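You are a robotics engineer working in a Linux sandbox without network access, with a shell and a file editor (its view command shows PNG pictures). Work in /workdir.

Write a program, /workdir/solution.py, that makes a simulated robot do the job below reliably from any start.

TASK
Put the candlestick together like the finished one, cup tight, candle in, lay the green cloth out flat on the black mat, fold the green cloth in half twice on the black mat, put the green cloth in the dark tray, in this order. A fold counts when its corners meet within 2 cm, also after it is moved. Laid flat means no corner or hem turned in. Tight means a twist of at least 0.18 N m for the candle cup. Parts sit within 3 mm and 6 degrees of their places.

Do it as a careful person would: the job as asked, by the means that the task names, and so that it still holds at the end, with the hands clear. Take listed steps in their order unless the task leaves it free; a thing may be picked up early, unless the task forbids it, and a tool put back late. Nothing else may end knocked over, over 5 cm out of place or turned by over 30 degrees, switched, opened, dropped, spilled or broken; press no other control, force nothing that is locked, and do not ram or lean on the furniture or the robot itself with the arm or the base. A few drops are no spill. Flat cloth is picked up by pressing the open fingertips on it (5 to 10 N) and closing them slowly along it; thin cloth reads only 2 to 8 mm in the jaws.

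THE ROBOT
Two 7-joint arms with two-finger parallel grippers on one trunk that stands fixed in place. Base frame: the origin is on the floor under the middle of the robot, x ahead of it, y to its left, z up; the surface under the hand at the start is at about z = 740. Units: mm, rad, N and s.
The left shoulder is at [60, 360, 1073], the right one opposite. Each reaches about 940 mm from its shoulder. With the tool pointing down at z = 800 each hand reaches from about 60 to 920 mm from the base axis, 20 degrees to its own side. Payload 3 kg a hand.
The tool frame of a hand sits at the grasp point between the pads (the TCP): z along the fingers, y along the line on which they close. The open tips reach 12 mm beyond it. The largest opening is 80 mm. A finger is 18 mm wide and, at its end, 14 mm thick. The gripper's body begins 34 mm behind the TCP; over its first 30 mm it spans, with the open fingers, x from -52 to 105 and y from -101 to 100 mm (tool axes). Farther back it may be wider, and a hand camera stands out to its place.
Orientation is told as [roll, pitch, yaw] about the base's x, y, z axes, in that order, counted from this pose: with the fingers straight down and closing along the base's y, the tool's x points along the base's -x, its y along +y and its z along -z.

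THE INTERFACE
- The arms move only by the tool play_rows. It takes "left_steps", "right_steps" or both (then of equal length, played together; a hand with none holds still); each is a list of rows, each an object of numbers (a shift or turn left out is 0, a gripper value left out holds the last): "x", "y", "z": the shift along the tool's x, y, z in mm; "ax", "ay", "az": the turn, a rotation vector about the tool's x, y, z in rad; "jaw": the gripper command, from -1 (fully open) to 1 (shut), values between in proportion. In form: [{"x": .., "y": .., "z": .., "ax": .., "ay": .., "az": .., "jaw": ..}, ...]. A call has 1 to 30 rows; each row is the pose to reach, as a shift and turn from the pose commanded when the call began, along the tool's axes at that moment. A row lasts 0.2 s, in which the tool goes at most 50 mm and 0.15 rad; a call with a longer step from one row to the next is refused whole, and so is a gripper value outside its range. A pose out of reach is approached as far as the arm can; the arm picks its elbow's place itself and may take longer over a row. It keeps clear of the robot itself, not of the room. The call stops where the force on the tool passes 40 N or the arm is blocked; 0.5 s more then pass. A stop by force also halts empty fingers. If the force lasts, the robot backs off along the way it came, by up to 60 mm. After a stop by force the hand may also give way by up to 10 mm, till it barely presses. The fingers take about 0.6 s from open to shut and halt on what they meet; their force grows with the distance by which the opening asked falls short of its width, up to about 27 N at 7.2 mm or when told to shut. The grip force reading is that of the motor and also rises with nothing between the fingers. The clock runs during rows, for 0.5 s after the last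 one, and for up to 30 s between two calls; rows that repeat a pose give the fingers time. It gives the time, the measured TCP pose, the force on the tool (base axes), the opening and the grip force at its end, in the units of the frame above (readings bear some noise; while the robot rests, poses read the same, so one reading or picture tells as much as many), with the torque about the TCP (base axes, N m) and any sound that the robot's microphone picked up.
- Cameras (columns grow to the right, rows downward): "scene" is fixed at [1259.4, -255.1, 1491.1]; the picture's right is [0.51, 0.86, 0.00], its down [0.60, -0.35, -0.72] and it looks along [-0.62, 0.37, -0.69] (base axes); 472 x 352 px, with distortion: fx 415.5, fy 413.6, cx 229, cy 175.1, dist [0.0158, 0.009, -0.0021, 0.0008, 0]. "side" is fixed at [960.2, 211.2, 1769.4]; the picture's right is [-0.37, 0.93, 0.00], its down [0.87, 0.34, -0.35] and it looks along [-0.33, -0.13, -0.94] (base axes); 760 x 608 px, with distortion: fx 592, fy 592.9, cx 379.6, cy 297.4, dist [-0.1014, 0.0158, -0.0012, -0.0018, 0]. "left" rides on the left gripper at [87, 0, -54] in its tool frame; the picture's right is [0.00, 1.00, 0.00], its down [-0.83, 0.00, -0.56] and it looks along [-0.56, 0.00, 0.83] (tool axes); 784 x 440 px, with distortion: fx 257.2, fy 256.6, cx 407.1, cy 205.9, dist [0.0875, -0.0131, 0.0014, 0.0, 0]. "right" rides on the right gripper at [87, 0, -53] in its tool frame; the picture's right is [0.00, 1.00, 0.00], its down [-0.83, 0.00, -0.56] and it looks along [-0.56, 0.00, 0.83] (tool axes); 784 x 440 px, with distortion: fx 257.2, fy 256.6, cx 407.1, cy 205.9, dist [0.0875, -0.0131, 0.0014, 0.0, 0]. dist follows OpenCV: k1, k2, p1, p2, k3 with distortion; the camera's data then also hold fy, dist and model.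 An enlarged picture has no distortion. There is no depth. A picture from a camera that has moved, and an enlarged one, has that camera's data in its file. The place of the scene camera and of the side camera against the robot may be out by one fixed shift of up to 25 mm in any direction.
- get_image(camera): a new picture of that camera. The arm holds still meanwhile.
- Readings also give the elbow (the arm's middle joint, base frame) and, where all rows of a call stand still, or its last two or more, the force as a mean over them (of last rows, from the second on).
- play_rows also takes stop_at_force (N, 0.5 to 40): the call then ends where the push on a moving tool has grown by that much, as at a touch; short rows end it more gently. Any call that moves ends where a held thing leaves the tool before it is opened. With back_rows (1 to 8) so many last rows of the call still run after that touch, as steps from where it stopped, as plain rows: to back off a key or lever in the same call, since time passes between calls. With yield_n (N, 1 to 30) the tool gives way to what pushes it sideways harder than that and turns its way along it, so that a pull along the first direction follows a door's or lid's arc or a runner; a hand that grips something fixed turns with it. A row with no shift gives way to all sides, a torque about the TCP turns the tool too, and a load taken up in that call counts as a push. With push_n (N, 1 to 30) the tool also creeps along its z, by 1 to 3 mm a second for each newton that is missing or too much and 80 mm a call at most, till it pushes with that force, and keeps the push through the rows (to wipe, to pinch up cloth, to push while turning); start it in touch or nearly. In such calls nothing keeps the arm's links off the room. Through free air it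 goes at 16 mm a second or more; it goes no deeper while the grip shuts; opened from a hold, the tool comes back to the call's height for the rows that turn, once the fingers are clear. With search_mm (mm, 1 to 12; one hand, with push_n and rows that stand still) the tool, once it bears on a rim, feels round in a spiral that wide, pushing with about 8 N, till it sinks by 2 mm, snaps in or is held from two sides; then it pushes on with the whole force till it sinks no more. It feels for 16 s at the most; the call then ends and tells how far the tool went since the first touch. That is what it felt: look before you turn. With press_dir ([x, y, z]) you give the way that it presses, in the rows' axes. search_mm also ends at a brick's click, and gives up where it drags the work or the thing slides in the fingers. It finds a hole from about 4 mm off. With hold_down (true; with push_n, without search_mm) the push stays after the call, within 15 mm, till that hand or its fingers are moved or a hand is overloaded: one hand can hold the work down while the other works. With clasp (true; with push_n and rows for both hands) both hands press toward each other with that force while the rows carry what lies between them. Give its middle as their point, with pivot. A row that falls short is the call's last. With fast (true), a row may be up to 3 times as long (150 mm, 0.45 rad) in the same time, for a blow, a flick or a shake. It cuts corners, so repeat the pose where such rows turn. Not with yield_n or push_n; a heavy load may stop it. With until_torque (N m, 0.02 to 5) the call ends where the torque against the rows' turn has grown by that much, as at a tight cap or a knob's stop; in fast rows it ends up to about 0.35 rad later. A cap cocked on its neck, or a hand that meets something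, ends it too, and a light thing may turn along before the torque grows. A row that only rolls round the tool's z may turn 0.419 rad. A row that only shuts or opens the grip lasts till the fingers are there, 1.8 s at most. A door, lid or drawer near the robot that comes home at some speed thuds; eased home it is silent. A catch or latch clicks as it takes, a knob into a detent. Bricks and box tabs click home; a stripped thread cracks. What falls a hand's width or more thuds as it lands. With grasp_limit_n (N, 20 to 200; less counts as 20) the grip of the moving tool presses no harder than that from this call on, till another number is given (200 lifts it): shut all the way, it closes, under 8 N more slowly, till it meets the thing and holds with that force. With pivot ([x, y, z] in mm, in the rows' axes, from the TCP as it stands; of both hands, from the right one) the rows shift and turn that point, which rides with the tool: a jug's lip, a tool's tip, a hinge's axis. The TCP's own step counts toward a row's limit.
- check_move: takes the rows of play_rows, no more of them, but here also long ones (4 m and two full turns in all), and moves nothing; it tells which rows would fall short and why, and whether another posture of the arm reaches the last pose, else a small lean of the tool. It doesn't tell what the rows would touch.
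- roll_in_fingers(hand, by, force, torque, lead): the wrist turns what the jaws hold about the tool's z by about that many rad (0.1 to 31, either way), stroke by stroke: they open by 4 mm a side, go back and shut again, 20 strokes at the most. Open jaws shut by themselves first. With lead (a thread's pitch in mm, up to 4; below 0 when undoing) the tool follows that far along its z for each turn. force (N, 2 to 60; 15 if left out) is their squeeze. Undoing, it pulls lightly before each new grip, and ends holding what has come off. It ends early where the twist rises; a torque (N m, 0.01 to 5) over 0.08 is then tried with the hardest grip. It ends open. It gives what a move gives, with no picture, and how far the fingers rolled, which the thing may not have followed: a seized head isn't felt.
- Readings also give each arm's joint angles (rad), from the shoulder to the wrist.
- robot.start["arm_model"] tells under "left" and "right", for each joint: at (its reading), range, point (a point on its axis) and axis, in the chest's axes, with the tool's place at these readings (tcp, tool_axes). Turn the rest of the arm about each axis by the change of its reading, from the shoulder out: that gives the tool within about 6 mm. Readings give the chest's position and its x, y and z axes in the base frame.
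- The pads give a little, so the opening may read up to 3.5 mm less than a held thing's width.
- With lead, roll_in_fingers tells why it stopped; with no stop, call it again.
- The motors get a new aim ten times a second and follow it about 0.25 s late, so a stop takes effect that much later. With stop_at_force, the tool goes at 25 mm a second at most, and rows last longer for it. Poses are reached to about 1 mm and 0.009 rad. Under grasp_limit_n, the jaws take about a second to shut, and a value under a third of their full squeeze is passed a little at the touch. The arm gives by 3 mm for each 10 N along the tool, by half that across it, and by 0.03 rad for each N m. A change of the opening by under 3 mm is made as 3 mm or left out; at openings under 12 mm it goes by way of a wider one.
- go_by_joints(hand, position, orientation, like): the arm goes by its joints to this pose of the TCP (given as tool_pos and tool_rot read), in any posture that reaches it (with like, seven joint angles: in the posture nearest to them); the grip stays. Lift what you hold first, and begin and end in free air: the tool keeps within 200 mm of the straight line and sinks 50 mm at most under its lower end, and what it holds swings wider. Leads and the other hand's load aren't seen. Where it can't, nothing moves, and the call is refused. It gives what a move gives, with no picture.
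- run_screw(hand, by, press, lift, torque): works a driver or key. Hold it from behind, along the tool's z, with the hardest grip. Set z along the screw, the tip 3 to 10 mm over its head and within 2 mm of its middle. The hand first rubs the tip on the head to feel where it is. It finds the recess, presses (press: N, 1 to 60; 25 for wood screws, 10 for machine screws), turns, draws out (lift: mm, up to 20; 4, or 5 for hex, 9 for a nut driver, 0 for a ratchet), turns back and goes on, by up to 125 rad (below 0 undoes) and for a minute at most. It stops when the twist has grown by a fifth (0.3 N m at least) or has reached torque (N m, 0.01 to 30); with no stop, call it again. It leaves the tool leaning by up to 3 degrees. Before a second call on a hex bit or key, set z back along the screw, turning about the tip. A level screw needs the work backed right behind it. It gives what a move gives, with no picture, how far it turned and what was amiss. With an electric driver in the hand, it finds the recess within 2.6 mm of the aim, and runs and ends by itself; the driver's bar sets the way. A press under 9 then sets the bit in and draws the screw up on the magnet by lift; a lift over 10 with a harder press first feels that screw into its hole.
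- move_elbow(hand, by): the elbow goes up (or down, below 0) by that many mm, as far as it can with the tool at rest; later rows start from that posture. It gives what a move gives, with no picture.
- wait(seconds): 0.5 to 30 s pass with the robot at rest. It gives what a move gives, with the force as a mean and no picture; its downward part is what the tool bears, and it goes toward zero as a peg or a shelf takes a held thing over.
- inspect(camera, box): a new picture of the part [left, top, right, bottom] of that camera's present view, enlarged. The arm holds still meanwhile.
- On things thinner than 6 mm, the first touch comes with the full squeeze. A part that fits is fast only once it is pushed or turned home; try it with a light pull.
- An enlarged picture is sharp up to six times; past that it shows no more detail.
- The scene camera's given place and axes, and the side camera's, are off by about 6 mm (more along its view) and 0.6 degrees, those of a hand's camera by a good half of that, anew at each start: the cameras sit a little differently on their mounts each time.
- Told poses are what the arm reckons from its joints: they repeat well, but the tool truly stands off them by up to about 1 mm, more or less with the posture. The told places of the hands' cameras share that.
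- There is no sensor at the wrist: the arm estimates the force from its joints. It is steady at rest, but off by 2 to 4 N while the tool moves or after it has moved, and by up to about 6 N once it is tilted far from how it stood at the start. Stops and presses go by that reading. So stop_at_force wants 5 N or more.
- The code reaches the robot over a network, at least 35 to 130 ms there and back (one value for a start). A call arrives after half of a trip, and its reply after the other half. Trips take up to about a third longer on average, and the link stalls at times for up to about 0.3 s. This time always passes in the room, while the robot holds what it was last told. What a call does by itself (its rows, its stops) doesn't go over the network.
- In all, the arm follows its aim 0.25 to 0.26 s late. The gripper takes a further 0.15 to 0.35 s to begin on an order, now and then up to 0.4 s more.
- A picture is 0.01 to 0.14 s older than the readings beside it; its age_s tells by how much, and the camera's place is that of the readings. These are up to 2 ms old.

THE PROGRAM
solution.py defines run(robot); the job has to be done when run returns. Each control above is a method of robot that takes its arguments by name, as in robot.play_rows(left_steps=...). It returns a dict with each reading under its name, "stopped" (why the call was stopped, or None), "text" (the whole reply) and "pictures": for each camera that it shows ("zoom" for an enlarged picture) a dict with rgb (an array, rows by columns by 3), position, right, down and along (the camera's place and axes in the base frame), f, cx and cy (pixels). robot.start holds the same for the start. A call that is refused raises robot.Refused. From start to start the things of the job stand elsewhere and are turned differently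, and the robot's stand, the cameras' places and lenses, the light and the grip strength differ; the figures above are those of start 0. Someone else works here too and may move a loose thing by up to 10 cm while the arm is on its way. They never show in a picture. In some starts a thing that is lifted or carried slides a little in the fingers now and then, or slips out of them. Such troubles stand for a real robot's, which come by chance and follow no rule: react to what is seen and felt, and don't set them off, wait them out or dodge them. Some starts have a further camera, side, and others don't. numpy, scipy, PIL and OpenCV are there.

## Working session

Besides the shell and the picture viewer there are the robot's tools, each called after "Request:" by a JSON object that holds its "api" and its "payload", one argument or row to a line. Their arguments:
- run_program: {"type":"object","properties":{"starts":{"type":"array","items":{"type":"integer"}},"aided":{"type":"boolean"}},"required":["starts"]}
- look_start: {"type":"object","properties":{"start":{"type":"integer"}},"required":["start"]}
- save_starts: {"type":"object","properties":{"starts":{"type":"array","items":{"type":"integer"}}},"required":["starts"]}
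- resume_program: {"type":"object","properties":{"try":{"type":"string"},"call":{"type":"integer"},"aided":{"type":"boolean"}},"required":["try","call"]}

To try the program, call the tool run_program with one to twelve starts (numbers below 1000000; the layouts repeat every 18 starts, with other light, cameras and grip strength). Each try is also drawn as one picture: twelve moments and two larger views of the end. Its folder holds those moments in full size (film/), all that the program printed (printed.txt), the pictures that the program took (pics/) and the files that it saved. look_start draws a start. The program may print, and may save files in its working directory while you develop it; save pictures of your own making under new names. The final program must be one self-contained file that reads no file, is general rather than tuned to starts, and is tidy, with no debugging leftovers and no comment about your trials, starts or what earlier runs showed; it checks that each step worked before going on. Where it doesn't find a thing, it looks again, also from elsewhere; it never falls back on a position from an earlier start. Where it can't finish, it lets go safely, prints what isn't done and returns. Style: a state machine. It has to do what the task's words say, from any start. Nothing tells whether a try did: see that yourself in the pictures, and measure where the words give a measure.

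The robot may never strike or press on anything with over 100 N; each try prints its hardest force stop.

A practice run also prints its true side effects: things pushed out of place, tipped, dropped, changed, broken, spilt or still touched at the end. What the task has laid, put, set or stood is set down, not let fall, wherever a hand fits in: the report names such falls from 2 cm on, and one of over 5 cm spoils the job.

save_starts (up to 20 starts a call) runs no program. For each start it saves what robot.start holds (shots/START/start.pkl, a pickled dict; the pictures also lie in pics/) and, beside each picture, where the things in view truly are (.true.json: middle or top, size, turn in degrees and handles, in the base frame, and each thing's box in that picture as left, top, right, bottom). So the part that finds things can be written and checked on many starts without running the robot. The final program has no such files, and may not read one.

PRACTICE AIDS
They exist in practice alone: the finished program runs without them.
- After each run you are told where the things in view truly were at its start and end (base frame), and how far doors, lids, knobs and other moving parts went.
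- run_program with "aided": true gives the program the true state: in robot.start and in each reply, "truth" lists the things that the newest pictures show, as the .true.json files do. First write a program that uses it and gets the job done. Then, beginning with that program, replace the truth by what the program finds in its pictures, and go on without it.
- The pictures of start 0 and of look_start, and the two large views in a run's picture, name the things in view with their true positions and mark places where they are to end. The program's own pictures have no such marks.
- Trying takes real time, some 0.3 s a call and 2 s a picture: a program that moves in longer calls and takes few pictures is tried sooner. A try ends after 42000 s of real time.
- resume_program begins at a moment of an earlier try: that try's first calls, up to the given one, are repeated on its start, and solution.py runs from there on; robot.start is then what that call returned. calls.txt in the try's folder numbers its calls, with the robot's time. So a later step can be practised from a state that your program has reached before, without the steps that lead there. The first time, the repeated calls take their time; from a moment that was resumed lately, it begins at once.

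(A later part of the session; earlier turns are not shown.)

```bash
cd /workdir; cat src/70_cloth.py
```

```text
# ---------------------------------------------------------------------------------------------------------------
# The cloth
# ---------------------------------------------------------------------------------------------------------------

@dataclass
class Grip:
    """Where a hand pinches: one fingertip on the cloth, the other just outside its edge."""
    pose: Pose
    inward: np.ndarray
    opening: float
    cost: float


class ClothWork:
    """Spreads, folds and puts away the cloth, judging each step by a picture from above."""

    OPENING = 44.0
    OUTSIDE = 5.0  # from the outer fingertip to the cloth's edge
    INSET = 14.0  # from the middle of the fingers to the hem beside them
    PRESS = 7.0
    TUCK = 48.0  # a pinch at an edge takes up this much of the cloth
    FOLD_OPENING = 50.0
    SECOND_OPENING = 52.0
    STOW_OPENING = 54.0
    SIDEWAYS = True
    PIN = False
    REGRIP = False

    def __init__(self, bench):
        self.bench, self.arms = bench, bench.arms
        self.let_go = []  # (place, corner likeness) of what the hands held last
        self.missed = []  # grips that closed on nothing
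        self.areas = []
        self.turn_over = False  # whether the cloth has to be turned over before it is laid out again

    def look(self, hand="right", middle=None, size=430.0):
        """The cloth from above, enlarged if it lies where it is expected."""
        bench = self.bench
        middle = bench.mat.centre if middle is None else middle
        z = bench.mat_z + 4.0
        bench.park(*(other for other in HANDS if other != hand))
        bench.cruise(hand, bench.overhead(hand, middle - [15.0, 0.0]), width=80.0)
        shape = Shape(self.arms.zoom(hand, at(middle, z) + size / 2 * SQUARE), z, middle)
        if not shape.whole:
            bench.cruise(hand, bench.overhead(hand, (middle + shape.centre) / 2 - [25.0, 0.0], 470.0))
            shape = Shape(self.arms.look(hand), z, shape.centre)
        return shape

    # Pinching ----------------------------------------------------------------------------------------------------

    def grips_at(self, hand, middle, inward, opening):
        """The ways in which a hand can close along a direction at a place."""
        bench, grips = self.bench, []
        tips = middle + np.outer([-1, 1], inward) * (opening / 2 + 7.0)
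        if not bench.grid.lookup(bench.top, tips, False).all():
            return grips
        for yaw in wrap(angle_of(inward) - math.pi / 2) + math.pi * np.arange(-2, 3):
            outward = way(yaw) * math.copysign(1.0, way(yaw) @ way(heading(hand, middle)))
            for tilt in np.arange(0.0, 0.55, 0.05):
                pose = Pose(at(middle, bench.mat_z + TIP), yaw, tilt * outward)
                if yaw_allowed(hand, pose) and reach_left(hand, pose) > 5.0:
                    pose = bench.resting(pose, opening, bench.mat_z)
                    if all(bench.room_for(hand, pose, width) >= 5.0 for width in (opening, opening / 2, 0.0)):
                        again = sum(norm(old.pose.point - pose.point) < 35.0 and old.inward @ inward > 0.9
                                    for old in self.missed)
                        grips.append(Grip(pose, inward, opening, tilt + 0.5 * again))
                    break
        return grips

    def grips_on(self, hand, shape, tip):
        """Pinches at a tip.  They close along the threads, for a fold across them can leave a kink."""
        start = tip.point + self.INSET * math.sqrt(2) * tip.inward
        opening = self.OPENING + min(16.0, 8.0 * sum(norm(old.pose.point[:2] - start) < 40.0 for old in self.missed))
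        grips = []
        for angle in shape.weave(start) + math.pi / 2 * np.arange(4):
            inward = way(angle)
            if inward @ tip.inward > 0.4:
                edge = next((d for d in range(1, 36) if not shape.covers(start - d * inward)), 36)
                middle = start + (opening / 2 - edge - self.OUTSIDE) * inward
                if shape.covers(middle + (opening / 2 + 5.0) * inward):
                    grips += self.grips_at(hand, middle, inward, opening)
        return grips

    def approach(self, grips):
        """The way to the grips: one hand after the other at cruising height, then down together."""
        above = {hand: self.bench.aloft(hand, grip.pose.point, grip.pose.yaw) for hand, grip in grips.items()}
        down = {hand: [grip.pose.moved(UP * 80.0), grip.pose.moved(UP * 14.0)] for hand, grip in grips.items()}
        return above, down

    def can_reach(self, grips, then=()):
        above, down = self.approach(grips)
        arms, bench = self.arms, self.bench
        if len(grips) == 2:
            turned = bench.parking("left", above["left"].yaw)
            paths = {"left": [arms.aim["left"], turned, above["left"]], "right": [above["right"]] * 3}
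        elif "left" in grips:
            paths = {"left": [arms.aim["left"], above["left"]], "right": [bench.parking("right")] * 2}
            down["right"] = [bench.parking("right")] * 2
        else:
            paths = {"right": [above["right"]]}
        return arms.can_follow({hand: path + down[hand] + [poses[hand] for poses in then]
                                for hand, path in paths.items()})

    def pinch(self, grips, pin=False, press=PRESS):
        """Press the open fingertips on the cloth, close them slowly along it and lift a little.

        With pin, the inner fingertip stays where it is, so that it does not shift one layer on another."""
        arms, bench = self.arms, self.bench
        above, down = self.approach(grips)
        if "right" not in grips:
            bench.park("right")
        for hand in sorted(grips, reverse=True):
            bench.cruise(hand, above[hand], width=grips[hand].opening)
        if arms.follow(down) or arms.fell_short:
            raise Setback("the way down to the cloth was blocked")
        arms.follow({hand: [grip.pose.moved(UP * 4.0)] for hand, grip in grips.items()}, step=10.0)
        shares = [0.0] * 4 + ([0.1, 0.2, 0.3, 0.4, 0.5, 0.6, 0.7, 1.0, 1.0, 1.0] if pin else [0.25, 0.5, 1.0])
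        arms.play({hand: [arms.aim[hand].moved(at(pin * share * grip.opening / 2 * grip.inward, 0.0)) for share in shares]
                   for hand, grip in grips.items()},
                  {hand: [(1 - share) * grip.opening for share in shares] for hand, grip in grips.items()},
                  push_n=press, grasp_limit_n=200.0)
        arms.jaws(0.0, *grips)
        arms.follow({hand: [arms.aim[hand].moved(UP * 25.0)] for hand in grips}, step=13.0)
        empty = [grip for hand, grip in grips.items() if not self.holds(hand)]
        if empty:
            self.missed += empty
            self.release(grips)
            raise Setback("the fingers closed on nothing")
        self.missed = []

    def holds(self, hand):
        return 0.4 < self.arms.width(hand) < 25.0

    def release(self, hands, z=None, hover=4.0, widest=56.0, stroke=(0.0, 0.0, 8.0)):
        """Set down what the hands hold, open them as far as there is room, stroke away and lift them off."""
        arms, bench = self.arms, self.bench
        z = bench.mat_z if z is None else z
        low = {hand: bench.resting(arms.aim[hand], widest, z, hover) for hand in hands}
        opening = next((width for width in np.arange(widest, 16.0, -8.0)
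                        if all(bench.room_for(hand, pose, width) >= 5.0 for hand, pose in low.items())), 16.0)
        arms.follow({hand: [pose] for hand, pose in low.items()}, step=12.0)
        arms.jaws(opening, *hands)
        ends = {hand: self.reaching(hand, pose.point + stroke, pose.yaw) for hand, pose in low.items()}
        ends = {hand: end.at_height(max(end.point[2], bench.resting(end, opening, z, hover).point[2]))
                for hand, end in ends.items()}
        arms.follow({hand: [end, end.moved(UP * 12.0), end.moved(UP * 50.0)] for hand, end in ends.items()}, step=15.0)
        bench.rise(*hands)

    def carry(self, paths, step=30.0):
        stopped = self.arms.follow(paths, step=step)
        if not all(self.holds(hand) for hand in paths):
            raise Setback("the cloth slipped out of the fingers")
        if stopped:
            stopped = self.arms.follow({hand: path[-1:] for hand, path in paths.items()}, step=step)
        if stopped or not all(self.holds(hand) for hand in paths):
            raise Setback("the hands were stopped while they carried the cloth")

    def reaching(self, hand, point, yaw):
        """The pose nearest to upright at a point, or as near to the point as the arm gets."""
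        point = np.array(point, float)
        while (pose := within_reach(hand, point, yaw, most=0.95)) is None:
            point[0] -= 4.0
        return pose

    # Spreading ---------------------------------------------------------------------------------------------------

    def trail(self, hand):
        """Let the cloth hang from one hand, then draw it across the mat so that its lowest corner trails."""
        bench, here = self.bench, self.arms.aim[hand]
        ends = {"left": [(-175, -150), (65, 105)], "right": [(-165, 175), (25, -125)]}[hand]
        start, end = bench.mat.centre + np.array(ends, float)
        low, high = np.array(YAW_RANGE[hand]) + sorted((heading(hand, start), heading(hand, end)), reverse=True)
        yaw = float(np.clip(here.yaw, low, high))
        way_points = [at(here.point, bench.mat_z + 220.0), at(start, bench.mat_z + 400.0)]
        self.carry({hand: [self.reaching(hand, point, yaw) for point in way_points]}, 44.0)
        way_points = [at(start + 0.25 * (end - start), bench.mat_z + 340.0), at(end, bench.mat_z + 40.0)]
        self.carry({hand: [self.reaching(hand, point, yaw) for point in way_points]})
        self.release([hand], hover=10.0)
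        return end

    def shake_out(self, shape, tips):
        """With one hand, from a true corner if one shows, else from the tip that hung lowest."""
        origin = self.let_go[0][0] if self.let_go else shape.centre
        reach = max(norm(tip.point - origin) for tip in tips)
        choices = [(grip.cost - 1.5 * max(tip.likeness - 0.4, 0) - norm(tip.point - origin) / reach
                    + (0.3 if hand == "right" else 0.0) + 0.02 * abs(grip.pose.yaw - self.arms.aim[hand].yaw),
                    hand, grip, tip) for tip in tips for hand in HANDS for grip in self.grips_on(hand, shape, tip)]
        depth = ndimage.distance_transform_edt(shape.mask & (self.bench.mat.outside(shape.grid.xy) < 0))
        middle = shape.grid.xy[np.unravel_index(np.argmax(depth), depth.shape)]
        choices += [(0.2 + grip.cost, hand, grip, Tip(middle, way(0.0), np.eye(2), 0.0)) for hand in HANDS for turn in (0, 1)
                    for grip in self.grips_at(hand, middle, way(shape.weave(middle) + turn * math.pi / 2), 64.0)]
        for _, hand, grip, tip in sorted(choices, key=lambda choice: choice[0])[:10]:
            if self.can_reach({hand: grip}):
                self.pinch({hand: grip})
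                self.let_go = [(self.trail(hand), tip.likeness)]
                return
        raise Setback("no part of the cloth can be pinched")

    def line(self, x, height, span, yaws):
        """Both hands side by side over the mat."""
        middle = self.bench.mat.centre[1] - 12.0 + max(0.0, span - 290.0) / 4
        poses = {hand: self.reaching(hand, (x, middle + side * span / 2, self.bench.mat_z + height), yaws[hand])
                 for hand, side in zip(HANDS, (1, -1))}
        x = min(pose.point[0] for pose in poses.values())
        return {hand: self.reaching(hand, (x, *pose.point[1:]), pose.yaw) for hand, pose in poses.items()}

    def carry_both(self, lines, step=30.0):
        self.carry({hand: [poses[hand] for poses in lines] for hand in HANDS}, step)

    def hanging(self, grips):
        """The yaws and the span with which both hands first hold up the cloth."""
        across = (grips["left"].pose.point - grips["right"].pose.point)[:2]
        turn = wrap(math.pi / 2 - angle_of(across))
        return {hand: grip.pose.yaw + turn for hand, grip in grips.items()}, norm(across) - 8.0

    def pair_up(self, shape, pairs):
        """Grips for both hands on the best pair of tips that they can take together; the pairs come with a cost."""
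        options = functools.cache(lambda hand, k: self.grips_on(hand, shape, tips[k]))
        tips = [tip for _, left, right in pairs for tip in (left, right)]
        number = {id(tip): k for k, tip in enumerate(tips)}
        choices = []
        for cost, left, right in sorted(pairs, key=lambda pair: pair[0])[:14]:
            across = unit(left.point - right.point)
            for both in itertools.product(options("left", number[id(left)]), options("right", number[id(right)])):
                askew = sum(0.15 * abs(grip.inward @ across) - 0.05 * side * grip.pose.axes[:2, 0] @ across
                            for grip, side in zip(both, (1, -1)))
                choices.append((cost + askew + both[0].cost + both[1].cost, dict(zip(HANDS, both)), (left, right)))
        asked = 0
        for _, grips, chosen in sorted(choices, key=lambda choice: choice[0]):
            yaws, span = self.hanging(grips)
            lines = [self.line(self.bench.mat.centre[0] + x, 330.0, span, yaws) for x in (-150.0, 60.0)]
            opening = max(grip.opening for grip in grips.values())
            if (all(yaw_allowed(hand, pose) for poses in lines for hand, pose in poses.items())
                    and gap_between_hands({hand: grip.pose for hand, grip in grips.items()}, opening) > 18.0
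                    and gap_between_hands(lines[0], 0.0) > 18.0):
                if self.can_reach(grips, lines[:1]):
                    return grips, chosen
                asked += 1
                if asked > 10:
                    break
        return None, None

    def stretch(self, x, most, yaws):
        """Move the hands apart till the cloth between them is taut.  Tells the span that leaves it just slack."""
        arms = self.arms

        def span():
            return arms.pose("left").point[1] - arms.pose("right").point[1]

        before = span()
        for _ in range(2):
            stopped = arms.follow({hand: [pose] for hand, pose in self.line(x, 330.0, most, yaws).items()},
                                  step=5.0, stop_at_force=5.0)
            if not all(self.holds(hand) for hand in HANDS):
                raise Setback("the cloth slipped out of the fingers")
            if not stopped or span() > min(before + 8.0, CLOTH_SIDE - 2 * self.INSET - 10.0):
                break
        return span() - 6.0 * bool(stopped)

    @property
    def before_table(self):
        return self.bench.mat.corners()[:, 0].min() - 80.0

    def spread(self, grips, tips):
        """Hold the cloth up with both hands, stretch it and lay it down.

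        Two corners of one hem are laid down toward the robot, which leaves the cloth flat.  Anything else is drawn
        in over the table's edge, which strokes out the corners that hang free and leaves them within reach."""
        arms, bench = self.arms, self.bench
        middle, out = bench.mat.centre[0], self.before_table
        self.pinch(grips)
        yaws, span = self.hanging(grips)
        lifted = {hand: self.reaching(hand, at(grip.pose.point, bench.mat_z + 170.0), grip.pose.yaw)
                  for hand, grip in grips.items()}
        self.carry_both([lifted, self.line(middle - 100.0, 330.0, span, yaws)], 40.0)
        span = self.stretch(middle - 100.0, CLOTH_SIDE + 50.0, yaws)
        hem = min(tip.likeness for tip in tips) > 0.45 and abs(span - (CLOTH_SIDE - 2 * self.INSET)) < 20.0
        self.turn_over = hem and not self.turn_over
        near = bench.mat.corners()[[0, 3], 0].max() + 14.0
        if self.turn_over:
            end = near + self.TUCK
            self.carry_both([self.line(end + 295.0, 290.0, span, yaws)], 30.0)
            stops = ((265, 245), (205, 205), (50, 62), (0, 24))
            self.carry_both([self.line(end + x, height, span, yaws) for x, height in stops], 35.0)
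            self.release(HANDS, widest=40.0, hover=5.0, stroke=(-45.0, 0.0, 2.0))
        else:
            end = near + CLOTH_SIDE - self.TUCK
            self.carry_both([self.line(out, 330.0, span, yaws)], 30.0)
            stops = ((out, 120), (out + 90, 80), (end - 40, 40), (end, 26))
            self.carry_both([self.line(x, height, span, yaws) for x, height in stops], 35.0)
            self.release(HANDS, widest=32.0, hover=6.0, stroke=(45.0, 0.0, 2.0))
        self.let_go = [(arms.aim[hand].point[:2], tip.likeness) for hand, tip in zip(HANDS, tips)]

    def lies_flat(self, shape):
        """A full square with all four corners out, inside the mat."""
        square = Rectangle.around(shape.outline)
        tips = [tip.point for tip in shape.tips()]
        return (np.all(np.abs(square.size - CLOTH_SIDE) < 16.0) and shape.area > 0.955 * CLOTH_SIDE ** 2
                and all(min(norm(tip - corner) for tip in tips) < 16.0 for corner in square.corners())
                and self.bench.mat.outside(shape.outline).max() < 2.0)

    def pairs(self, shape, tips):
        """Pairs of places to hold the cloth up by, with their costs: the best are the two ends of one hem."""
        def worth(tip):
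            return max([tip.likeness] + [0.75 * was for place, was in self.let_go if norm(place - tip.point) < 50.0])

        def along_side(tip, other):
            return float((tip.sides @ unit(other.point - tip.point)).max() > 0.95) * min(1.0, worth(tip) + 0.3)

        couples = [(-worth(one) - worth(other), one, other) for one, other in itertools.combinations(tips, 2)]
        couples += [(-1.2 * tip.likeness, tip, end) for tip in tips if tip.likeness > 0.6 for end in shape.hem_ends(tip)]
        pairs = []
        for cost, one, other in couples:
            length = norm(one.point - other.point)
            cost += max(0.0, CLOTH_SIDE - length) / 250.0 + 0.8 * (length > CLOTH_SIDE + 35.0)
            cost -= 0.25 * (along_side(one, other) + along_side(other, one))
            for left, right in ((one, other), (other, one)):
                across = unit(left.point - right.point)
                if length > 150.0 and across[1] > -0.25:
                    pairs.append((cost + 0.15 * (1 - across[1]), left, right))
        return pairs

    def open_further(self, shape):
        """One step toward a flat cloth."""
        tips = shape.tips()
        share = shape.area / CLOTH_SIDE ** 2
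        self.areas.append(share)
        stalled = len(self.areas) > 3 and max(self.areas[-3:]) < min(0.75, max(self.areas[:-3]) + 0.03)
        if share > 0.27 and not stalled:
            grips, chosen = self.pair_up(shape, self.pairs(shape, tips))
            if grips:
                return self.spread(grips, chosen)
        self.areas, self.turn_over = [], False
        self.shake_out(shape, tips)

    def put_down(self):
        """After a setback: whatever a hand still holds is laid on the mat."""
        holding = [hand for hand in HANDS if self.holds(hand)]
        high = [hand for hand in holding if self.arms.aim[hand].point[2] > self.bench.mat_z + 70.0]
        if len(holding) == 1 and high:
            self.bench.park(*(hand for hand in HANDS if hand not in holding))
            self.let_go = [(self.trail(holding[0]), 0.0)]
        elif holding:
            self.release(holding, hover=15.0)

    # Folding -----------------------------------------------------------------------------------------------------

    def double(self, grips, yaws, places):
        """Lift the cloth by its middle line, so that its halves hang together, and draw it in over the table's edge."""
        bench, out = self.bench, self.before_table
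        self.pinch(grips)
        end = bench.mat.centre[0] - 25.0
        self.carry({hand: [self.reaching(hand, at(grip.pose.point, bench.mat_z + 185.0), grip.pose.yaw)]
                    for hand, grip in grips.items()}, 25.0)
        for stops, step in ((((out, 185),), 30.0), (((out, 75), (out + 90, 55), (end - 30, 30), (end, 24)), 20.0)):
            self.carry({hand: [self.reaching(hand, (x, places[hand], bench.mat_z + height), yaws[hand])
                               for x, height in stops] for hand in grips}, step)
        self.release(grips, hover=2.0 + 8.0 / len(grips), widest=32.0, stroke=(50.0, 0.0, 0.0))

    def fold_first(self, shape):
        """Both hands take the middles of the side hems."""
        tips = shape.tips()
        near_right, far_right, far_left, near_left = (min((tip.point for tip in tips), key=lambda point: norm(point - corner))
                                                      for corner in Rectangle.around(shape.outline).corners())
        middles = {"left": (near_left + far_left) / 2, "right": (near_right + far_right) / 2}
        across = unit(middles["left"] - middles["right"])
        options = []
        for hand, side in zip(HANDS, (1, -1)):
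            edge = next(d for d in range(-25, 100) if shape.covers(middles[hand] - side * d * across))
            middle = middles[hand] - side * (edge + 16.0) * across
            options.append(sorted(self.grips_at(hand, middle, left_of(across), self.FOLD_OPENING),
                                  key=lambda grip: abs(grip.pose.yaw + side * math.pi / 2)))
        for both in itertools.product(*options):
            grips = dict(zip(HANDS, both))
            if self.can_reach(grips):
                yaws, span = self.hanging(grips)
                middle = self.bench.mat.centre[1] - 5.0
                return self.double(grips, yaws, {"left": middle + span / 2 + 4.0, "right": middle - span / 2 - 4.0})
        raise Setback("the side hems cannot be pinched")

    def left_grip(self, middle, inward, opening, yaw):
        grips = self.grips_at("left", middle, inward, opening)
        for grip in sorted(grips, key=lambda grip: grip.cost + abs(grip.pose.yaw - yaw)):
            if self.can_reach({"left": grip}):
                return grip
        raise Setback("the folded cloth cannot be pinched")

    def draw(self, yaw, stops, step):
        """Carry the cloth with the left hand along the line that leads into the tray: stops by way and height."""
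        tray = self.bench.tray
        self.carry({"left": [self.reaching("left", at(tray.place([0.0, along]), self.bench.mat_z + height), yaw)
                             for along, height in stops]}, step)

    def lay_sideways(self, yaw, length):
        """Lay what hangs from the left hand on the mat, trailing from the side that is toward the tray."""
        bench, tray = self.bench, self.bench.tray
        end = tray.local(bench.mat.centre)[1] + 125.0
        self.draw(yaw, [(end - 280.0, length + 50.0)], 25.0)
        self.draw(yaw, [(end - 250.0, length + 18.0), (end - 160.0, length - 17.0), (end - 30.0, 32.0), (end, 24.0)], 20.0)
        self.ridge = self.arms.aim["left"]
        self.release(["left"], hover=8.0, widest=32.0, stroke=at((0.0 if self.REGRIP else 42.0) * tray.axes[1], 0.0))

    def fold_second(self, shape):
        """The left hand takes the middle of the strip."""
        bench = self.bench
        strip = Rectangle.around(shape.outline)
        grip = self.left_grip(strip.centre, strip.axes[1], self.SECOND_OPENING, -math.pi if self.SIDEWAYS else 0.0)
        if not self.SIDEWAYS:
            return self.double({"left": grip}, {"left": grip.pose.yaw - strip.yaw - math.pi / 2}, {"left": self.bench.mat.centre[1] + 40.0})
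        self.pinch({"left": grip}, press=9.0)
        self.carry({"left": [grip.pose.at_height(bench.mat_z + 175.0)]}, 25.0)
        self.lay_sideways(grip.pose.yaw - strip.yaw + bench.tray.yaw, CLOTH_SIDE / 2 - self.TUCK / 2)

    def take_packet(self, shape, side):
        """Pinch the packet at the middle of one side.  Tells the yaw that has this side toward the tray."""
        packet = Rectangle.around(shape.outline)
        inward, opening = -packet.axes[side], self.STOW_OPENING
        edge = next(d for d in range(400) if not shape.covers(packet.centre - d * inward))
        grip = self.left_grip(packet.centre + (opening / 2 - edge - self.OUTSIDE) * inward, inward, opening,
                              -math.pi if side else -math.pi / 2)
        self.pinch({"left": grip}, pin=self.PIN, press=9.0)
        return grip.pose.yaw + self.bench.tray.yaw - packet.yaw + (0.0 if side else math.pi / 2)

    def regrip(self):
        arms, bench = self.arms, self.bench
        pose = bench.resting(self.ridge, 40.0, bench.mat_z, 7.0)
        bench.cruise("left", bench.aloft("left", pose.point, pose.yaw), width=44.0)
        arms.move("left", pose.moved(UP * 40.0))
        arms.move("left", pose, step=12.0)
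        arms.jaws(0.0, "left")
        arms.move("left", pose.moved(UP * 15.0))
        if not self.holds("left"):
            self.release(["left"])
            raise Setback("the fingers closed on nothing")
        return pose.yaw

    def stow(self, shape):
        """The left hand takes the packet by its last fold and draws it over the rim into the tray."""
        bench, tray = self.bench, self.bench.tray
        yaw = self.regrip() if self.REGRIP else self.take_packet(shape, int(self.SIDEWAYS))
        rim, length = -tray.size[1] / 2, CLOTH_SIDE / 2 - self.TUCK / (2 if self.REGRIP else 1)
        end = rim + 30.0 + length
        if self.SIDEWAYS:
            self.draw(yaw, [(rim - 25.0, 68.0), (rim + 45.0, 68.0), (end - 20.0, 45.0), (end, 32.0)], 15.0)
        else:
            here = self.arms.aim["left"]
            self.carry({"left": [here.moved([-20.0, 0.0, 0.0]).at_height(bench.mat_z + 165.0)]}, 25.0)
            self.draw(yaw, [(rim - 40.0, 165.0)], 25.0)
            self.draw(yaw, [(rim - 40.0, length + 16.0), (rim + 30.0, length + 5.0), (end - 25.0, 50.0), (end, 32.0)], 15.0)
        self.release(["left"], z=bench.table_z + TRAY_FLOOR, hover=8.0, widest=24.0, stroke=at(34.0 * tray.axes[1], 0.0))

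    def fetch(self, shape):
        yaw = self.take_packet(shape, 1)
        self.carry({"left": [self.arms.aim["left"].moved([0.0, -20.0, 0.0]).at_height(self.bench.mat_z + 165.0)]}, 25.0)
        self.lay_sideways(yaw, CLOTH_SIDE / 2 - self.TUCK)
```

```bash
cd /workdir; cat src/00_head.py src/10_geometry.py src/20_arms.py
```

```text
"""Put a candlestick together, then spread, fold and put away a cloth.

Lengths are in mm, angles in rad, all in the robot's base frame.  The file holds, in this order: poses and
cameras, the arms, seeing the table, keeping clear of things, the candlestick, the cloth, and the state machine.
"""
import dataclasses
import functools
import itertools
import math
from dataclasses import dataclass

import cv2
import numpy as np
from scipy import ndimage
from scipy.optimize import least_squares, linear_sum_assignment
from scipy.spatial import ConvexHull, KDTree
from scipy.spatial.transform import Rotation
from scipy.stats import siegelslopes

HANDS = ("left", "right")
SHOULDER = {"left": np.array([60.0, 360.0, 1073.0]), "right": np.array([60.0, -360.0, 1073.0])}
YAW_RANGE = {"left": (-3.35, 1.80), "right": (-1.80, 3.35)}  # about the way from the shoulder to the hand
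ARM_SPAN = 719.0  # shoulder to wrist, stretched out
UPPER_ARM, FOREARM = 327.0, 393.0
WRIST_BACK, WRIST_ASIDE = 207.0, 88.0  # the wrist joint, from the TCP
TIP = 12.0  # the fingertips reach this far beyond the TCP
TABLE_GUESS = 740.0
MAT_THICKNESS = 2.0
TRAY_RIM, TRAY_FLOOR = 25.0, 5.0
CLOTH_SIDE, STRIPE_PITCH, STRIPE_WIDTH = 292.0, 48.7, 9.5
UP = np.array([0.0, 0.0, 1.0])
SQUARE = np.array([[-1.0, -1.0, 0.0], [1.0, -1.0, 0.0], [1.0, 1.0, 0.0], [-1.0, 1.0, 0.0]])
FINGERS_DOWN = np.diag([-1.0, 1.0, -1.0])


class Setback(Exception):
    """A step did not work; the state machine looks again and tries anew."""


# ---------------------------------------------------------------------------------------------------------------
# Poses and cameras
# ---------------------------------------------------------------------------------------------------------------

def norm(v):
    return float(np.linalg.norm(v))


def unit(v):
    return np.asarray(v, float) / max(norm(v), 1e-9)


def way(angle):
    return np.array([math.cos(angle), math.sin(angle)])


def angle_of(v):
    return math.atan2(v[1], v[0])


def wrap(angle, period=2 * math.pi):
    return (angle + period / 2) % period - period / 2


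def left_of(v):
    return np.array([-v[1], v[0]])


def at(xy, z):
    """Points of the plane, put at a height."""
    xy = np.asarray(xy, float)[..., :2]
    return np.concatenate([xy, np.broadcast_to(np.asarray(z, float)[..., None], xy.shape[:-1] + (1,))], -1)


def lean_turn(lean):
    return Rotation.from_rotvec([lean[1], -lean[0], 0.0]).as_matrix()


class Pose:
    """A tool pose: the TCP, the yaw (not wrapped) and the lean, a level vector toward which the fingers point."""

    def __init__(self, point, yaw=0.0, lean=(0.0, 0.0)):
        self.point = np.array(point, float)
        self.yaw = float(yaw)
        self.lean = np.array(lean, float)
        self.axes = lean_turn(self.lean) @ Rotation.from_euler("z", self.yaw).as_matrix() @ FINGERS_DOWN

    @classmethod
    def from_axes(cls, point, axes, yaw_near):
        lean = unit(axes[:2, 2]) * math.atan2(norm(axes[:2, 2]), -axes[2, 2])
        upright = lean_turn(lean).T @ axes @ FINGERS_DOWN
        return cls(point, yaw_near + wrap(angle_of(upright[:2, 0]) - yaw_near), lean)

    def to(self, point):
        return Pose(point, self.yaw, self.lean)

    def moved(self, shift):
        return self.to(self.point + shift)

    def at_height(self, z):
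        return self.to(at(self.point, z))

    def turned(self, angle):
        return Pose(self.point, self.yaw + angle, self.lean)

    def swung(self, angle):
        """Turned about the vertical, lean and all."""
        return Pose(self.point, self.yaw + angle, norm(self.lean) * way(angle_of(self.lean) + angle))

    def blend(self, other, share):
        pairs = ((self.point, other.point), (self.yaw, other.yaw), (self.lean, other.lean))
        return Pose(*(a + share * (b - a) for a, b in pairs))

    def angle_to(self, other):
        return abs(other.yaw - self.yaw) + norm(other.lean - self.lean)

    def place(self, points):
        """Tool coordinates to base coordinates."""
        return self.point + np.asarray(points) @ self.axes.T


def heading(hand, point):
    return angle_of(np.asarray(point)[:2] - SHOULDER[hand][:2])


def wrist_of(hand, pose):
    along = pose.axes[:, 2]
    back = pose.point - WRIST_BACK * along
    home = SHOULDER[hand] - back
    return back + WRIST_ASIDE * unit(home - (home @ along) * along)


def reach_left(hand, pose):
    """How much farther the arm could stretch in this pose."""
    return ARM_SPAN - norm(wrist_of(hand, pose) - SHOULDER[hand])


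def yaw_allowed(hand, pose):
    low, high = YAW_RANGE[hand]
    return low <= pose.yaw - heading(hand, pose.point) <= high


def drawn_in(hand, pose, spare=4.0):
    """The pose, moved level toward the shoulder as far as the reach demands."""
    inward = at(-3.0 * way(heading(hand, pose.point)), 0.0)
    nearer = (pose.moved(count * inward) for count in range(100))
    return next((pose for pose in nearer if reach_left(hand, pose) >= spare), pose)


def within_reach(hand, point, yaw, spare=8.0, most=0.7):
    """The pose at this point that leans outward no more than the reach demands, or None."""
    for tilt in np.arange(0.0, most + 1e-6, 0.025):
        pose = Pose(point, yaw, tilt * way(heading(hand, point)))
        if reach_left(hand, pose) >= spare:
            return pose
    return None


class View:
    """A picture with the camera that took it."""

    def __init__(self, picture, camera):
        self.camera = camera
        self.rgb = np.ascontiguousarray(picture["rgb"], np.uint8)
        self.told_position = np.array(picture["position"], float)
        told = np.array([picture["right"], picture["down"], picture["along"]], float).T
        self.told_axes = Rotation.from_matrix(told).as_matrix()
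        self.focal = np.array([picture["f"], picture.get("fy", picture["f"])], float)
        self.middle = np.array([picture["cx"], picture["cy"]], float)
        self.dist = np.array(picture.get("dist", np.zeros(5)), float)
        self.size = np.array(self.rgb.shape[1::-1])
        self.hidden = np.zeros(self.rgb.shape[:2], np.uint8)
        self.correct(np.zeros(6))

    def hsv(self):
        """Hue (degrees, red in the middle of -60 to 300), saturation and value of each pixel."""
        smooth = cv2.GaussianBlur(self.rgb.astype(np.float32) / 255, (0, 0), 0.8)
        hue, saturation, value = cv2.split(cv2.cvtColor(smooth, cv2.COLOR_RGB2HSV))
        return (hue + 60) % 360 - 60, saturation, value

    def tint(self):
        """Green over red, blue over green and the green itself, each as a share of the table top's."""
        red, green, blue = cv2.split(cv2.GaussianBlur(self.rgb.astype(np.float32), (0, 0), 0.7) + 2.0)
        maps = green / red, blue / green, green
        wood = (np.abs(maps[0] - 0.86) < 0.1) & (np.abs(maps[1] - 0.76) < 0.14) & (red > 60)
        usual = [np.median(values[wood]) for values in maps] if wood.mean() > 0.05 else (0.86, 0.76, 120.0)
        return tuple(values / level for values, level in zip(maps, usual))

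    def paint(self, mask, points, value=1):
        """Draw a convex solid into a mask of this picture."""
        pixels = self.project(points)
        pixels = pixels[pixels[:, 0] > -1e4]
        if len(pixels) > 2:
            cv2.fillConvexPoly(mask, cv2.convexHull(np.round(pixels * 16).astype(np.int32)), value, shift=4)
        return mask

    def correct(self, error):
        """Allow for the camera's seat on its mount: a shift and a turn, in the camera's axes."""
        self.position = self.told_position + self.told_axes @ error[:3]
        self.axes = self.told_axes @ Rotation.from_rotvec(error[3:]).as_matrix()
        return self

    def project(self, points):
        """Pixels of points; those behind or far beside the camera land outside the picture."""
        local = (np.asarray(points, float) - self.position) @ self.axes
        depth = np.maximum(local[..., 2], 1e-3)
        x, y = local[..., 0] / depth, local[..., 1] / depth
        r2 = x * x + y * y
        k1, k2, p1, p2, k3 = self.dist
        gain = 1 + r2 * (k1 + r2 * (k2 + r2 * k3))
        bent = np.stack([x * gain + 2 * p1 * x * y + p2 * (r2 + 2 * x * x),
                         y * gain + p1 * (r2 + 2 * y * y) + 2 * p2 * x * y], -1)
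        return np.where((r2 < 4.0)[..., None], bent * self.focal + self.middle, -1e4)

    def sees(self, points, border=2.0):
        """Which points lie in the picture and not behind a hand."""
        pixels = self.project(points)
        inside = np.all((pixels >= border) & (pixels <= self.size - 1 - border), -1)
        index = np.clip(pixels, 0, self.size - 1).astype(int)
        return inside & (self.hidden[index[..., 1], index[..., 0]] == 0)

    def on_plane(self, pixels, z):
        """Where the rays through these pixels meet the level plane at z."""
        flat = (np.asarray(pixels, float).reshape(-1, 1, 2) - self.middle) / self.focal
        flat = cv2.undistortPoints(flat, np.eye(3), self.dist).reshape(-1, 2)
        rays = at(flat, 1.0) @ self.axes.T
        return self.position + rays * ((z - self.position[2]) / np.minimum(rays[:, 2], -1e-3))[:, None]

    def sample(self, points, image=None):
        """The picture's values (or those of a map made from it) at a 2-D array of points."""
        pixels = self.project(points).astype(np.float32)
        image = self.rgb if image is None else np.asarray(image, np.float32)
        return cv2.remap(image, pixels[..., 0], pixels[..., 1], cv2.INTER_LINEAR)


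class Grid:
    """A patch of the table as an array: rows along x, columns along y."""

    def __init__(self, low, high, cell):
        self.low, self.cell = np.array(low, float), cell
        steps = [np.arange(a, b, cell) for a, b in zip(low, high)]
        self.xy = np.stack(np.meshgrid(*steps, indexing="ij"), -1)
        self.shape = self.xy.shape[:2]

    def lookup(self, array, points, outside=0):
        index = np.round((np.asarray(points)[..., :2] - self.low) / self.cell).astype(int)
        inside = np.all((index >= 0) & (index < self.shape), -1)
        index = np.clip(index, 0, np.array(self.shape) - 1)
        return np.where(inside, array[index[..., 0], index[..., 1]], outside)

    def outline(self, mask):
        """The points round the largest patch of a mask, anticlockwise from above."""
        contours, _ = cv2.findContours(mask.astype(np.uint8), cv2.RETR_EXTERNAL, cv2.CHAIN_APPROX_NONE)
        contour = max(contours, key=cv2.contourArea)[:, 0, ::-1].astype(np.float32)
        turning = 1 if cv2.contourArea(contour, oriented=True) > 0 else -1
        return self.low + contour[::turning].astype(float) * self.cell


@dataclass
class Rectangle:
    """A level rectangle whose first axis is the one nearest to the base's x."""
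    centre: np.ndarray
    size: np.ndarray
    yaw: float

    @classmethod
    def around(cls, points):
        centre, size, degrees = cv2.minAreaRect(np.asarray(points, np.float32))
        yaw = wrap(math.radians(degrees), math.pi / 2)
        swapped = abs(wrap(math.radians(degrees) - yaw, math.pi)) > 1.0
        return cls(np.array(centre), np.array(size[::-1] if swapped else size), yaw)

    @property
    def axes(self):
        return np.array([way(self.yaw), left_of(way(self.yaw))])

    def place(self, local):
        return self.centre + np.asarray(local, float) @ self.axes

    def local(self, points):
        return (np.asarray(points, float)[..., :2] - self.centre) @ self.axes.T

    def corners(self):
        """Near right, far right, far left, near left."""
        return self.place(np.array([[-1, -1], [1, -1], [1, 1], [-1, 1]]) * self.size / 2)

    def outside(self, points):
        """How far points lie outside (below 0: inside)."""
        return np.max(np.abs(self.local(points)) - self.size / 2, -1)


def box_corners(x, y, z):
    return np.array(list(itertools.product(x, y, z)), float)


def hand_solids(opening):
    """A hand as convex solids, each given by its corners in the tool frame; the fingers come first."""
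    half = opening / 2
    finger = np.r_[box_corners((-10, 10), (half, half + 14), (-8, TIP)),
                   box_corners((-11, 11), (half + 4, half + 29), (-34, -24))]
    ring = np.array([way(angle) for angle in np.linspace(0, 2 * math.pi, 10, endpoint=False)])
    return [finger, finger * [1, -1, 1],
            box_corners((-22, 22), (-101, 101), (-100, -34)),
            box_corners((-52, -22), (-16, 16), (-78, -43)),
            box_corners((72, 105), (-15, 15), (-78, -44)),
            box_corners((22, 80), (-8, 8), (-100, -72)),
            box_corners((-25, 25), (0, 92), (-145, -110)),
            np.r_[at(46 * ring, -100), at(55 * ring, -210)]]


@functools.cache
def hand_skin(opening):
    """Points all over each solid of a hand."""
    return [filled(corners, 9.0) for corners in hand_solids(opening)]


def filled(corners, spacing):
    """Points all over a convex solid."""
    hull = ConvexHull(corners)
    points = [corners]
    for a, b, c in corners[hull.simplices]:
        count = math.ceil(max(norm(b - a), norm(c - a), norm(c - b)) / spacing)
        shares = np.array([(i, j) for i in range(count + 1) for j in range(count + 1 - i)]) / count
        points.append(a + shares @ np.array([b - a, c - a]))
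    points = np.concatenate(points)
    return points[np.unique(np.round(points / (0.7 * spacing)), axis=0, return_index=True)[1]]


# ---------------------------------------------------------------------------------------------------------------
# The arms
# ---------------------------------------------------------------------------------------------------------------

class Arms:
    """Moves the hands through poses given in the base frame, and takes pictures."""

    ROWS_PER_CALL = 30
    TURN_PER_ROW = 0.135
    ROLL_PER_ROW = 0.38

    def __init__(self, robot):
        self.robot = robot
        self.reading = robot.start
        self.fell_short = False
        self.camera_error = {hand: np.zeros(6) for hand in HANDS}
        self.aim = {hand: self.pose(hand) for hand in HANDS}
        self.unsure = dict.fromkeys(HANDS, False)

    def pose(self, hand):
        """The measured pose; the last joint tells how far the wrist is wound up."""
        point = self.reading[hand + "_tool_pos"]
        axes = Rotation.from_euler("xyz", self.reading[hand + "_tool_rot"]).as_matrix() @ FINGERS_DOWN
        wound = self.reading[hand + "_joint angles"][6]
        return Pose.from_axes(point, axes, heading(hand, point) + (wound if hand == "left" else -wound))

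    def width(self, hand):
        return self.reading[hand + "_width"]

    def force(self, hand):
        return np.array(self.reading[hand + "_ft_force"], float)

    def twist(self, hand):
        return self.reading[hand + "_torque"][2]

    def row(self, hand, pose, width):
        start = self.aim[hand]
        shift = start.axes.T @ (pose.point - start.point)
        turn = Rotation.from_matrix(start.axes.T @ pose.axes).as_rotvec()
        if norm(pose.lean - start.lean) < 1e-9:
            turn = np.array([0.0, 0.0, start.yaw - pose.yaw])
        elif abs(pose.yaw - start.yaw) > math.pi:
            turn *= 1 - 2 * math.pi / norm(turn)
        row = dict(zip(("x", "y", "z", "ax", "ay", "az"), map(float, np.r_[shift, turn])))
        if width is not None:
            row["jaw"] = float(np.clip(1 - width / 40, -1, 1))
        return row

    def play(self, poses, widths=None, **options):
        """One call: for each hand a list of poses, one to a row, and maybe one of openings.  Tells why it stopped."""
        steps = {hand + "_steps": [self.row(hand, pose, widths[hand][i] if widths else None)
                                   for i, pose in enumerate(rows)] for hand, rows in poses.items()}
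        before = dict(self.aim)
        self.reading = self.robot.play_rows(**steps, **options)
        stopped = self.reading["stopped"]
        self.fell_short = "out of reach" in self.reading["text"]
        for hand, rows in poses.items():
            self.track_aim(hand, [before[hand]] + rows, stopped, "push_n" in options)
        return stopped

    def track_aim(self, hand, rows, stopped, pushed):
        """Rows count from the commanded pose, which is not told: follow it from the rows and the readings.

        A push leaves it deeper than the hand is; by how much shows after the next move through free air."""
        measured = self.pose(hand)
        free = norm(self.force(hand)) < 7.0
        if stopped or pushed or self.fell_short:
            self.aim[hand], self.unsure[hand] = measured, pushed and not stopped
        elif self.unsure[hand] and free and norm(rows[-1].point - rows[0].point) > 10.0:
            self.aim[hand], self.unsure[hand] = measured, False
        else:
            astray = norm(measured.point - rows[-1].point) > 4.0 or rows[-1].angle_to(measured) > 0.05
            self.aim[hand] = rows[-1].blend(measured, free * (0.6 if astray else 0.25))

    def follow(self, paths, step=40.0, width=None, rest=0, **options):
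        """Go through waypoints, both hands in step.  Tells why it stopped, or None."""
        rows = {hand: [] for hand in paths}
        here = {hand: self.aim[hand] for hand in paths}
        for leg in zip(*paths.values()):
            goals = dict(zip(paths, leg))
            count = max(self.rows_needed(here[hand], goals[hand], step) for hand in paths)
            for hand in paths:
                rows[hand] += [here[hand].blend(goals[hand], (i + 1) / count) for i in range(count)]
            here = goals
        rows = {hand: poses + poses[-1:] * rest for hand, poses in rows.items()}
        total = len(next(iter(rows.values())))
        first = 0
        while first < total:
            last = self.end_of_call(rows, first, total)
            part = {hand: poses[first:last] for hand, poses in rows.items()}
            widths = None if width is None else {hand: [width] * (last - first) for hand in paths}
            if any(self.rows_needed(self.aim[hand], part[hand][0], 46.0, 0.148) > 1 for hand in paths):
                stopped = self.follow({hand: part[hand][:1] for hand in paths}, min(step, 30.0), width, **options)
                last = first + 1
            else:
                stopped = self.play(part, widths, **options)
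            if stopped:
                return stopped
            first = last
        return None

    def rows_needed(self, start, goal, step, turn=TURN_PER_ROW):
        only_rolls = norm(goal.point - start.point) < 1e-6 and norm(goal.lean - start.lean) < 1e-9
        turns = start.angle_to(goal) / (self.ROLL_PER_ROW + 1e-6 if only_rolls else turn)
        return max(1, math.ceil(max(norm(goal.point - start.point) / step, turns) - 1e-6))

    def end_of_call(self, rows, first, total):
        """A call takes 30 rows and well under half a turn."""
        last = first + 1
        while last < min(total, first + self.ROWS_PER_CALL) and all(
                self.aim[hand].angle_to(poses[last]) < 2.9 for hand, poses in rows.items()):
            last += 1
        return last

    def can_follow(self, paths):
        """Whether the robot reckons that it can go through these waypoints."""
        rows = {hand: [] for hand in paths}
        here = {hand: self.aim[hand] for hand in paths}
        for leg in zip(*paths.values()):
            goals = dict(zip(paths, leg))
            count = max(self.rows_needed(here[hand], goals[hand], 600.0, 1.2) for hand in paths)
            for hand in paths:
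                rows[hand] += [self.row(hand, here[hand].blend(goals[hand], (i + 1) / count), None)
                               for i in range(count)]
            here = goals
        try:
            reply = self.robot.check_move(**{hand + "_steps": steps for hand, steps in rows.items()})
        except self.robot.Refused:
            return False
        return "would fall short" not in reply["text"]

    def move(self, hand, *poses, **options):
        return self.follow({hand: poses}, **options)

    def roll(self, hand, angle, per_row=ROLL_PER_ROW, **options):
        """Turn a hand about its own axis, in one call."""
        count = max(1, math.ceil(abs(angle) / per_row))
        return self.play({hand: [self.aim[hand].turned(angle * (k + 1) / count) for k in range(count)]}, **options)

    def centre(self, hand, offset, xy):
        """Bring a point that rides with the tool over a place, going by the readings."""
        for _ in range(3):
            miss = xy - self.pose(hand).place(offset)[:2]
            if norm(miss) > 0.45:
                self.move(hand, self.aim[hand].moved(at(0.85 * miss, 0.0)))

    def jaws(self, width, *hands, **options):
        """Open or shut the jaws; a call that ends early, as when soft things give, is repeated."""
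        for _ in range(4):
            if not self.play({hand: [self.aim[hand]] for hand in hands}, {hand: [width] for hand in hands}, **options):
                return

    def wait(self, seconds):
        self.reading = self.robot.wait(seconds=seconds)

    def view(self, picture, camera):
        view = View(picture, camera).correct(self.camera_error[camera])
        for hand in HANDS:
            solids = hand_skin(4 * round(self.width(hand) / 4))
            for points in solids[:3] if hand == camera else solids:
                view.paint(view.hidden, self.pose(hand).place(points))
        margin = 2 * int(view.focal[0] / 60) + 1
        view.hidden = cv2.dilate(view.hidden, np.ones((margin, margin), np.uint8))
        return view

    def look(self, camera):
        return self.view(self.robot.get_image(camera=camera)["pictures"][camera], camera)

    def lens(self, hand):
        """The hand's camera as it stands now, without a new picture."""
        start = self.robot.start
        view = View(start["pictures"][hand], hand)
        axes = Rotation.from_euler("xyz", start[hand + "_tool_rot"]).as_matrix() @ FINGERS_DOWN
        pose = self.pose(hand)
        view.told_position = pose.place(axes.T @ (view.told_position - start[hand + "_tool_pos"]))
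        view.told_axes = pose.axes @ axes.T @ view.told_axes
        return view.correct(self.camera_error[hand])

    def zoom(self, hand, points):
        """An enlarged picture from the hand's camera that takes in these points."""
        lens = self.lens(hand)
        pixels = np.clip(lens.project(points).reshape(-1, 2), 0, lens.size)
        low, high = pixels.min(0), pixels.max(0)
        size = lens.size * np.clip(np.max((high - low) / lens.size), 1 / 6, 0.95)
        corner = np.clip((low + high - size) / 2, 0, lens.size - size)
        box = [int(v) for v in np.r_[corner, corner + size]]
        return self.view(self.robot.inspect(camera=hand, box=box)["pictures"]["zoom"], hand)
```

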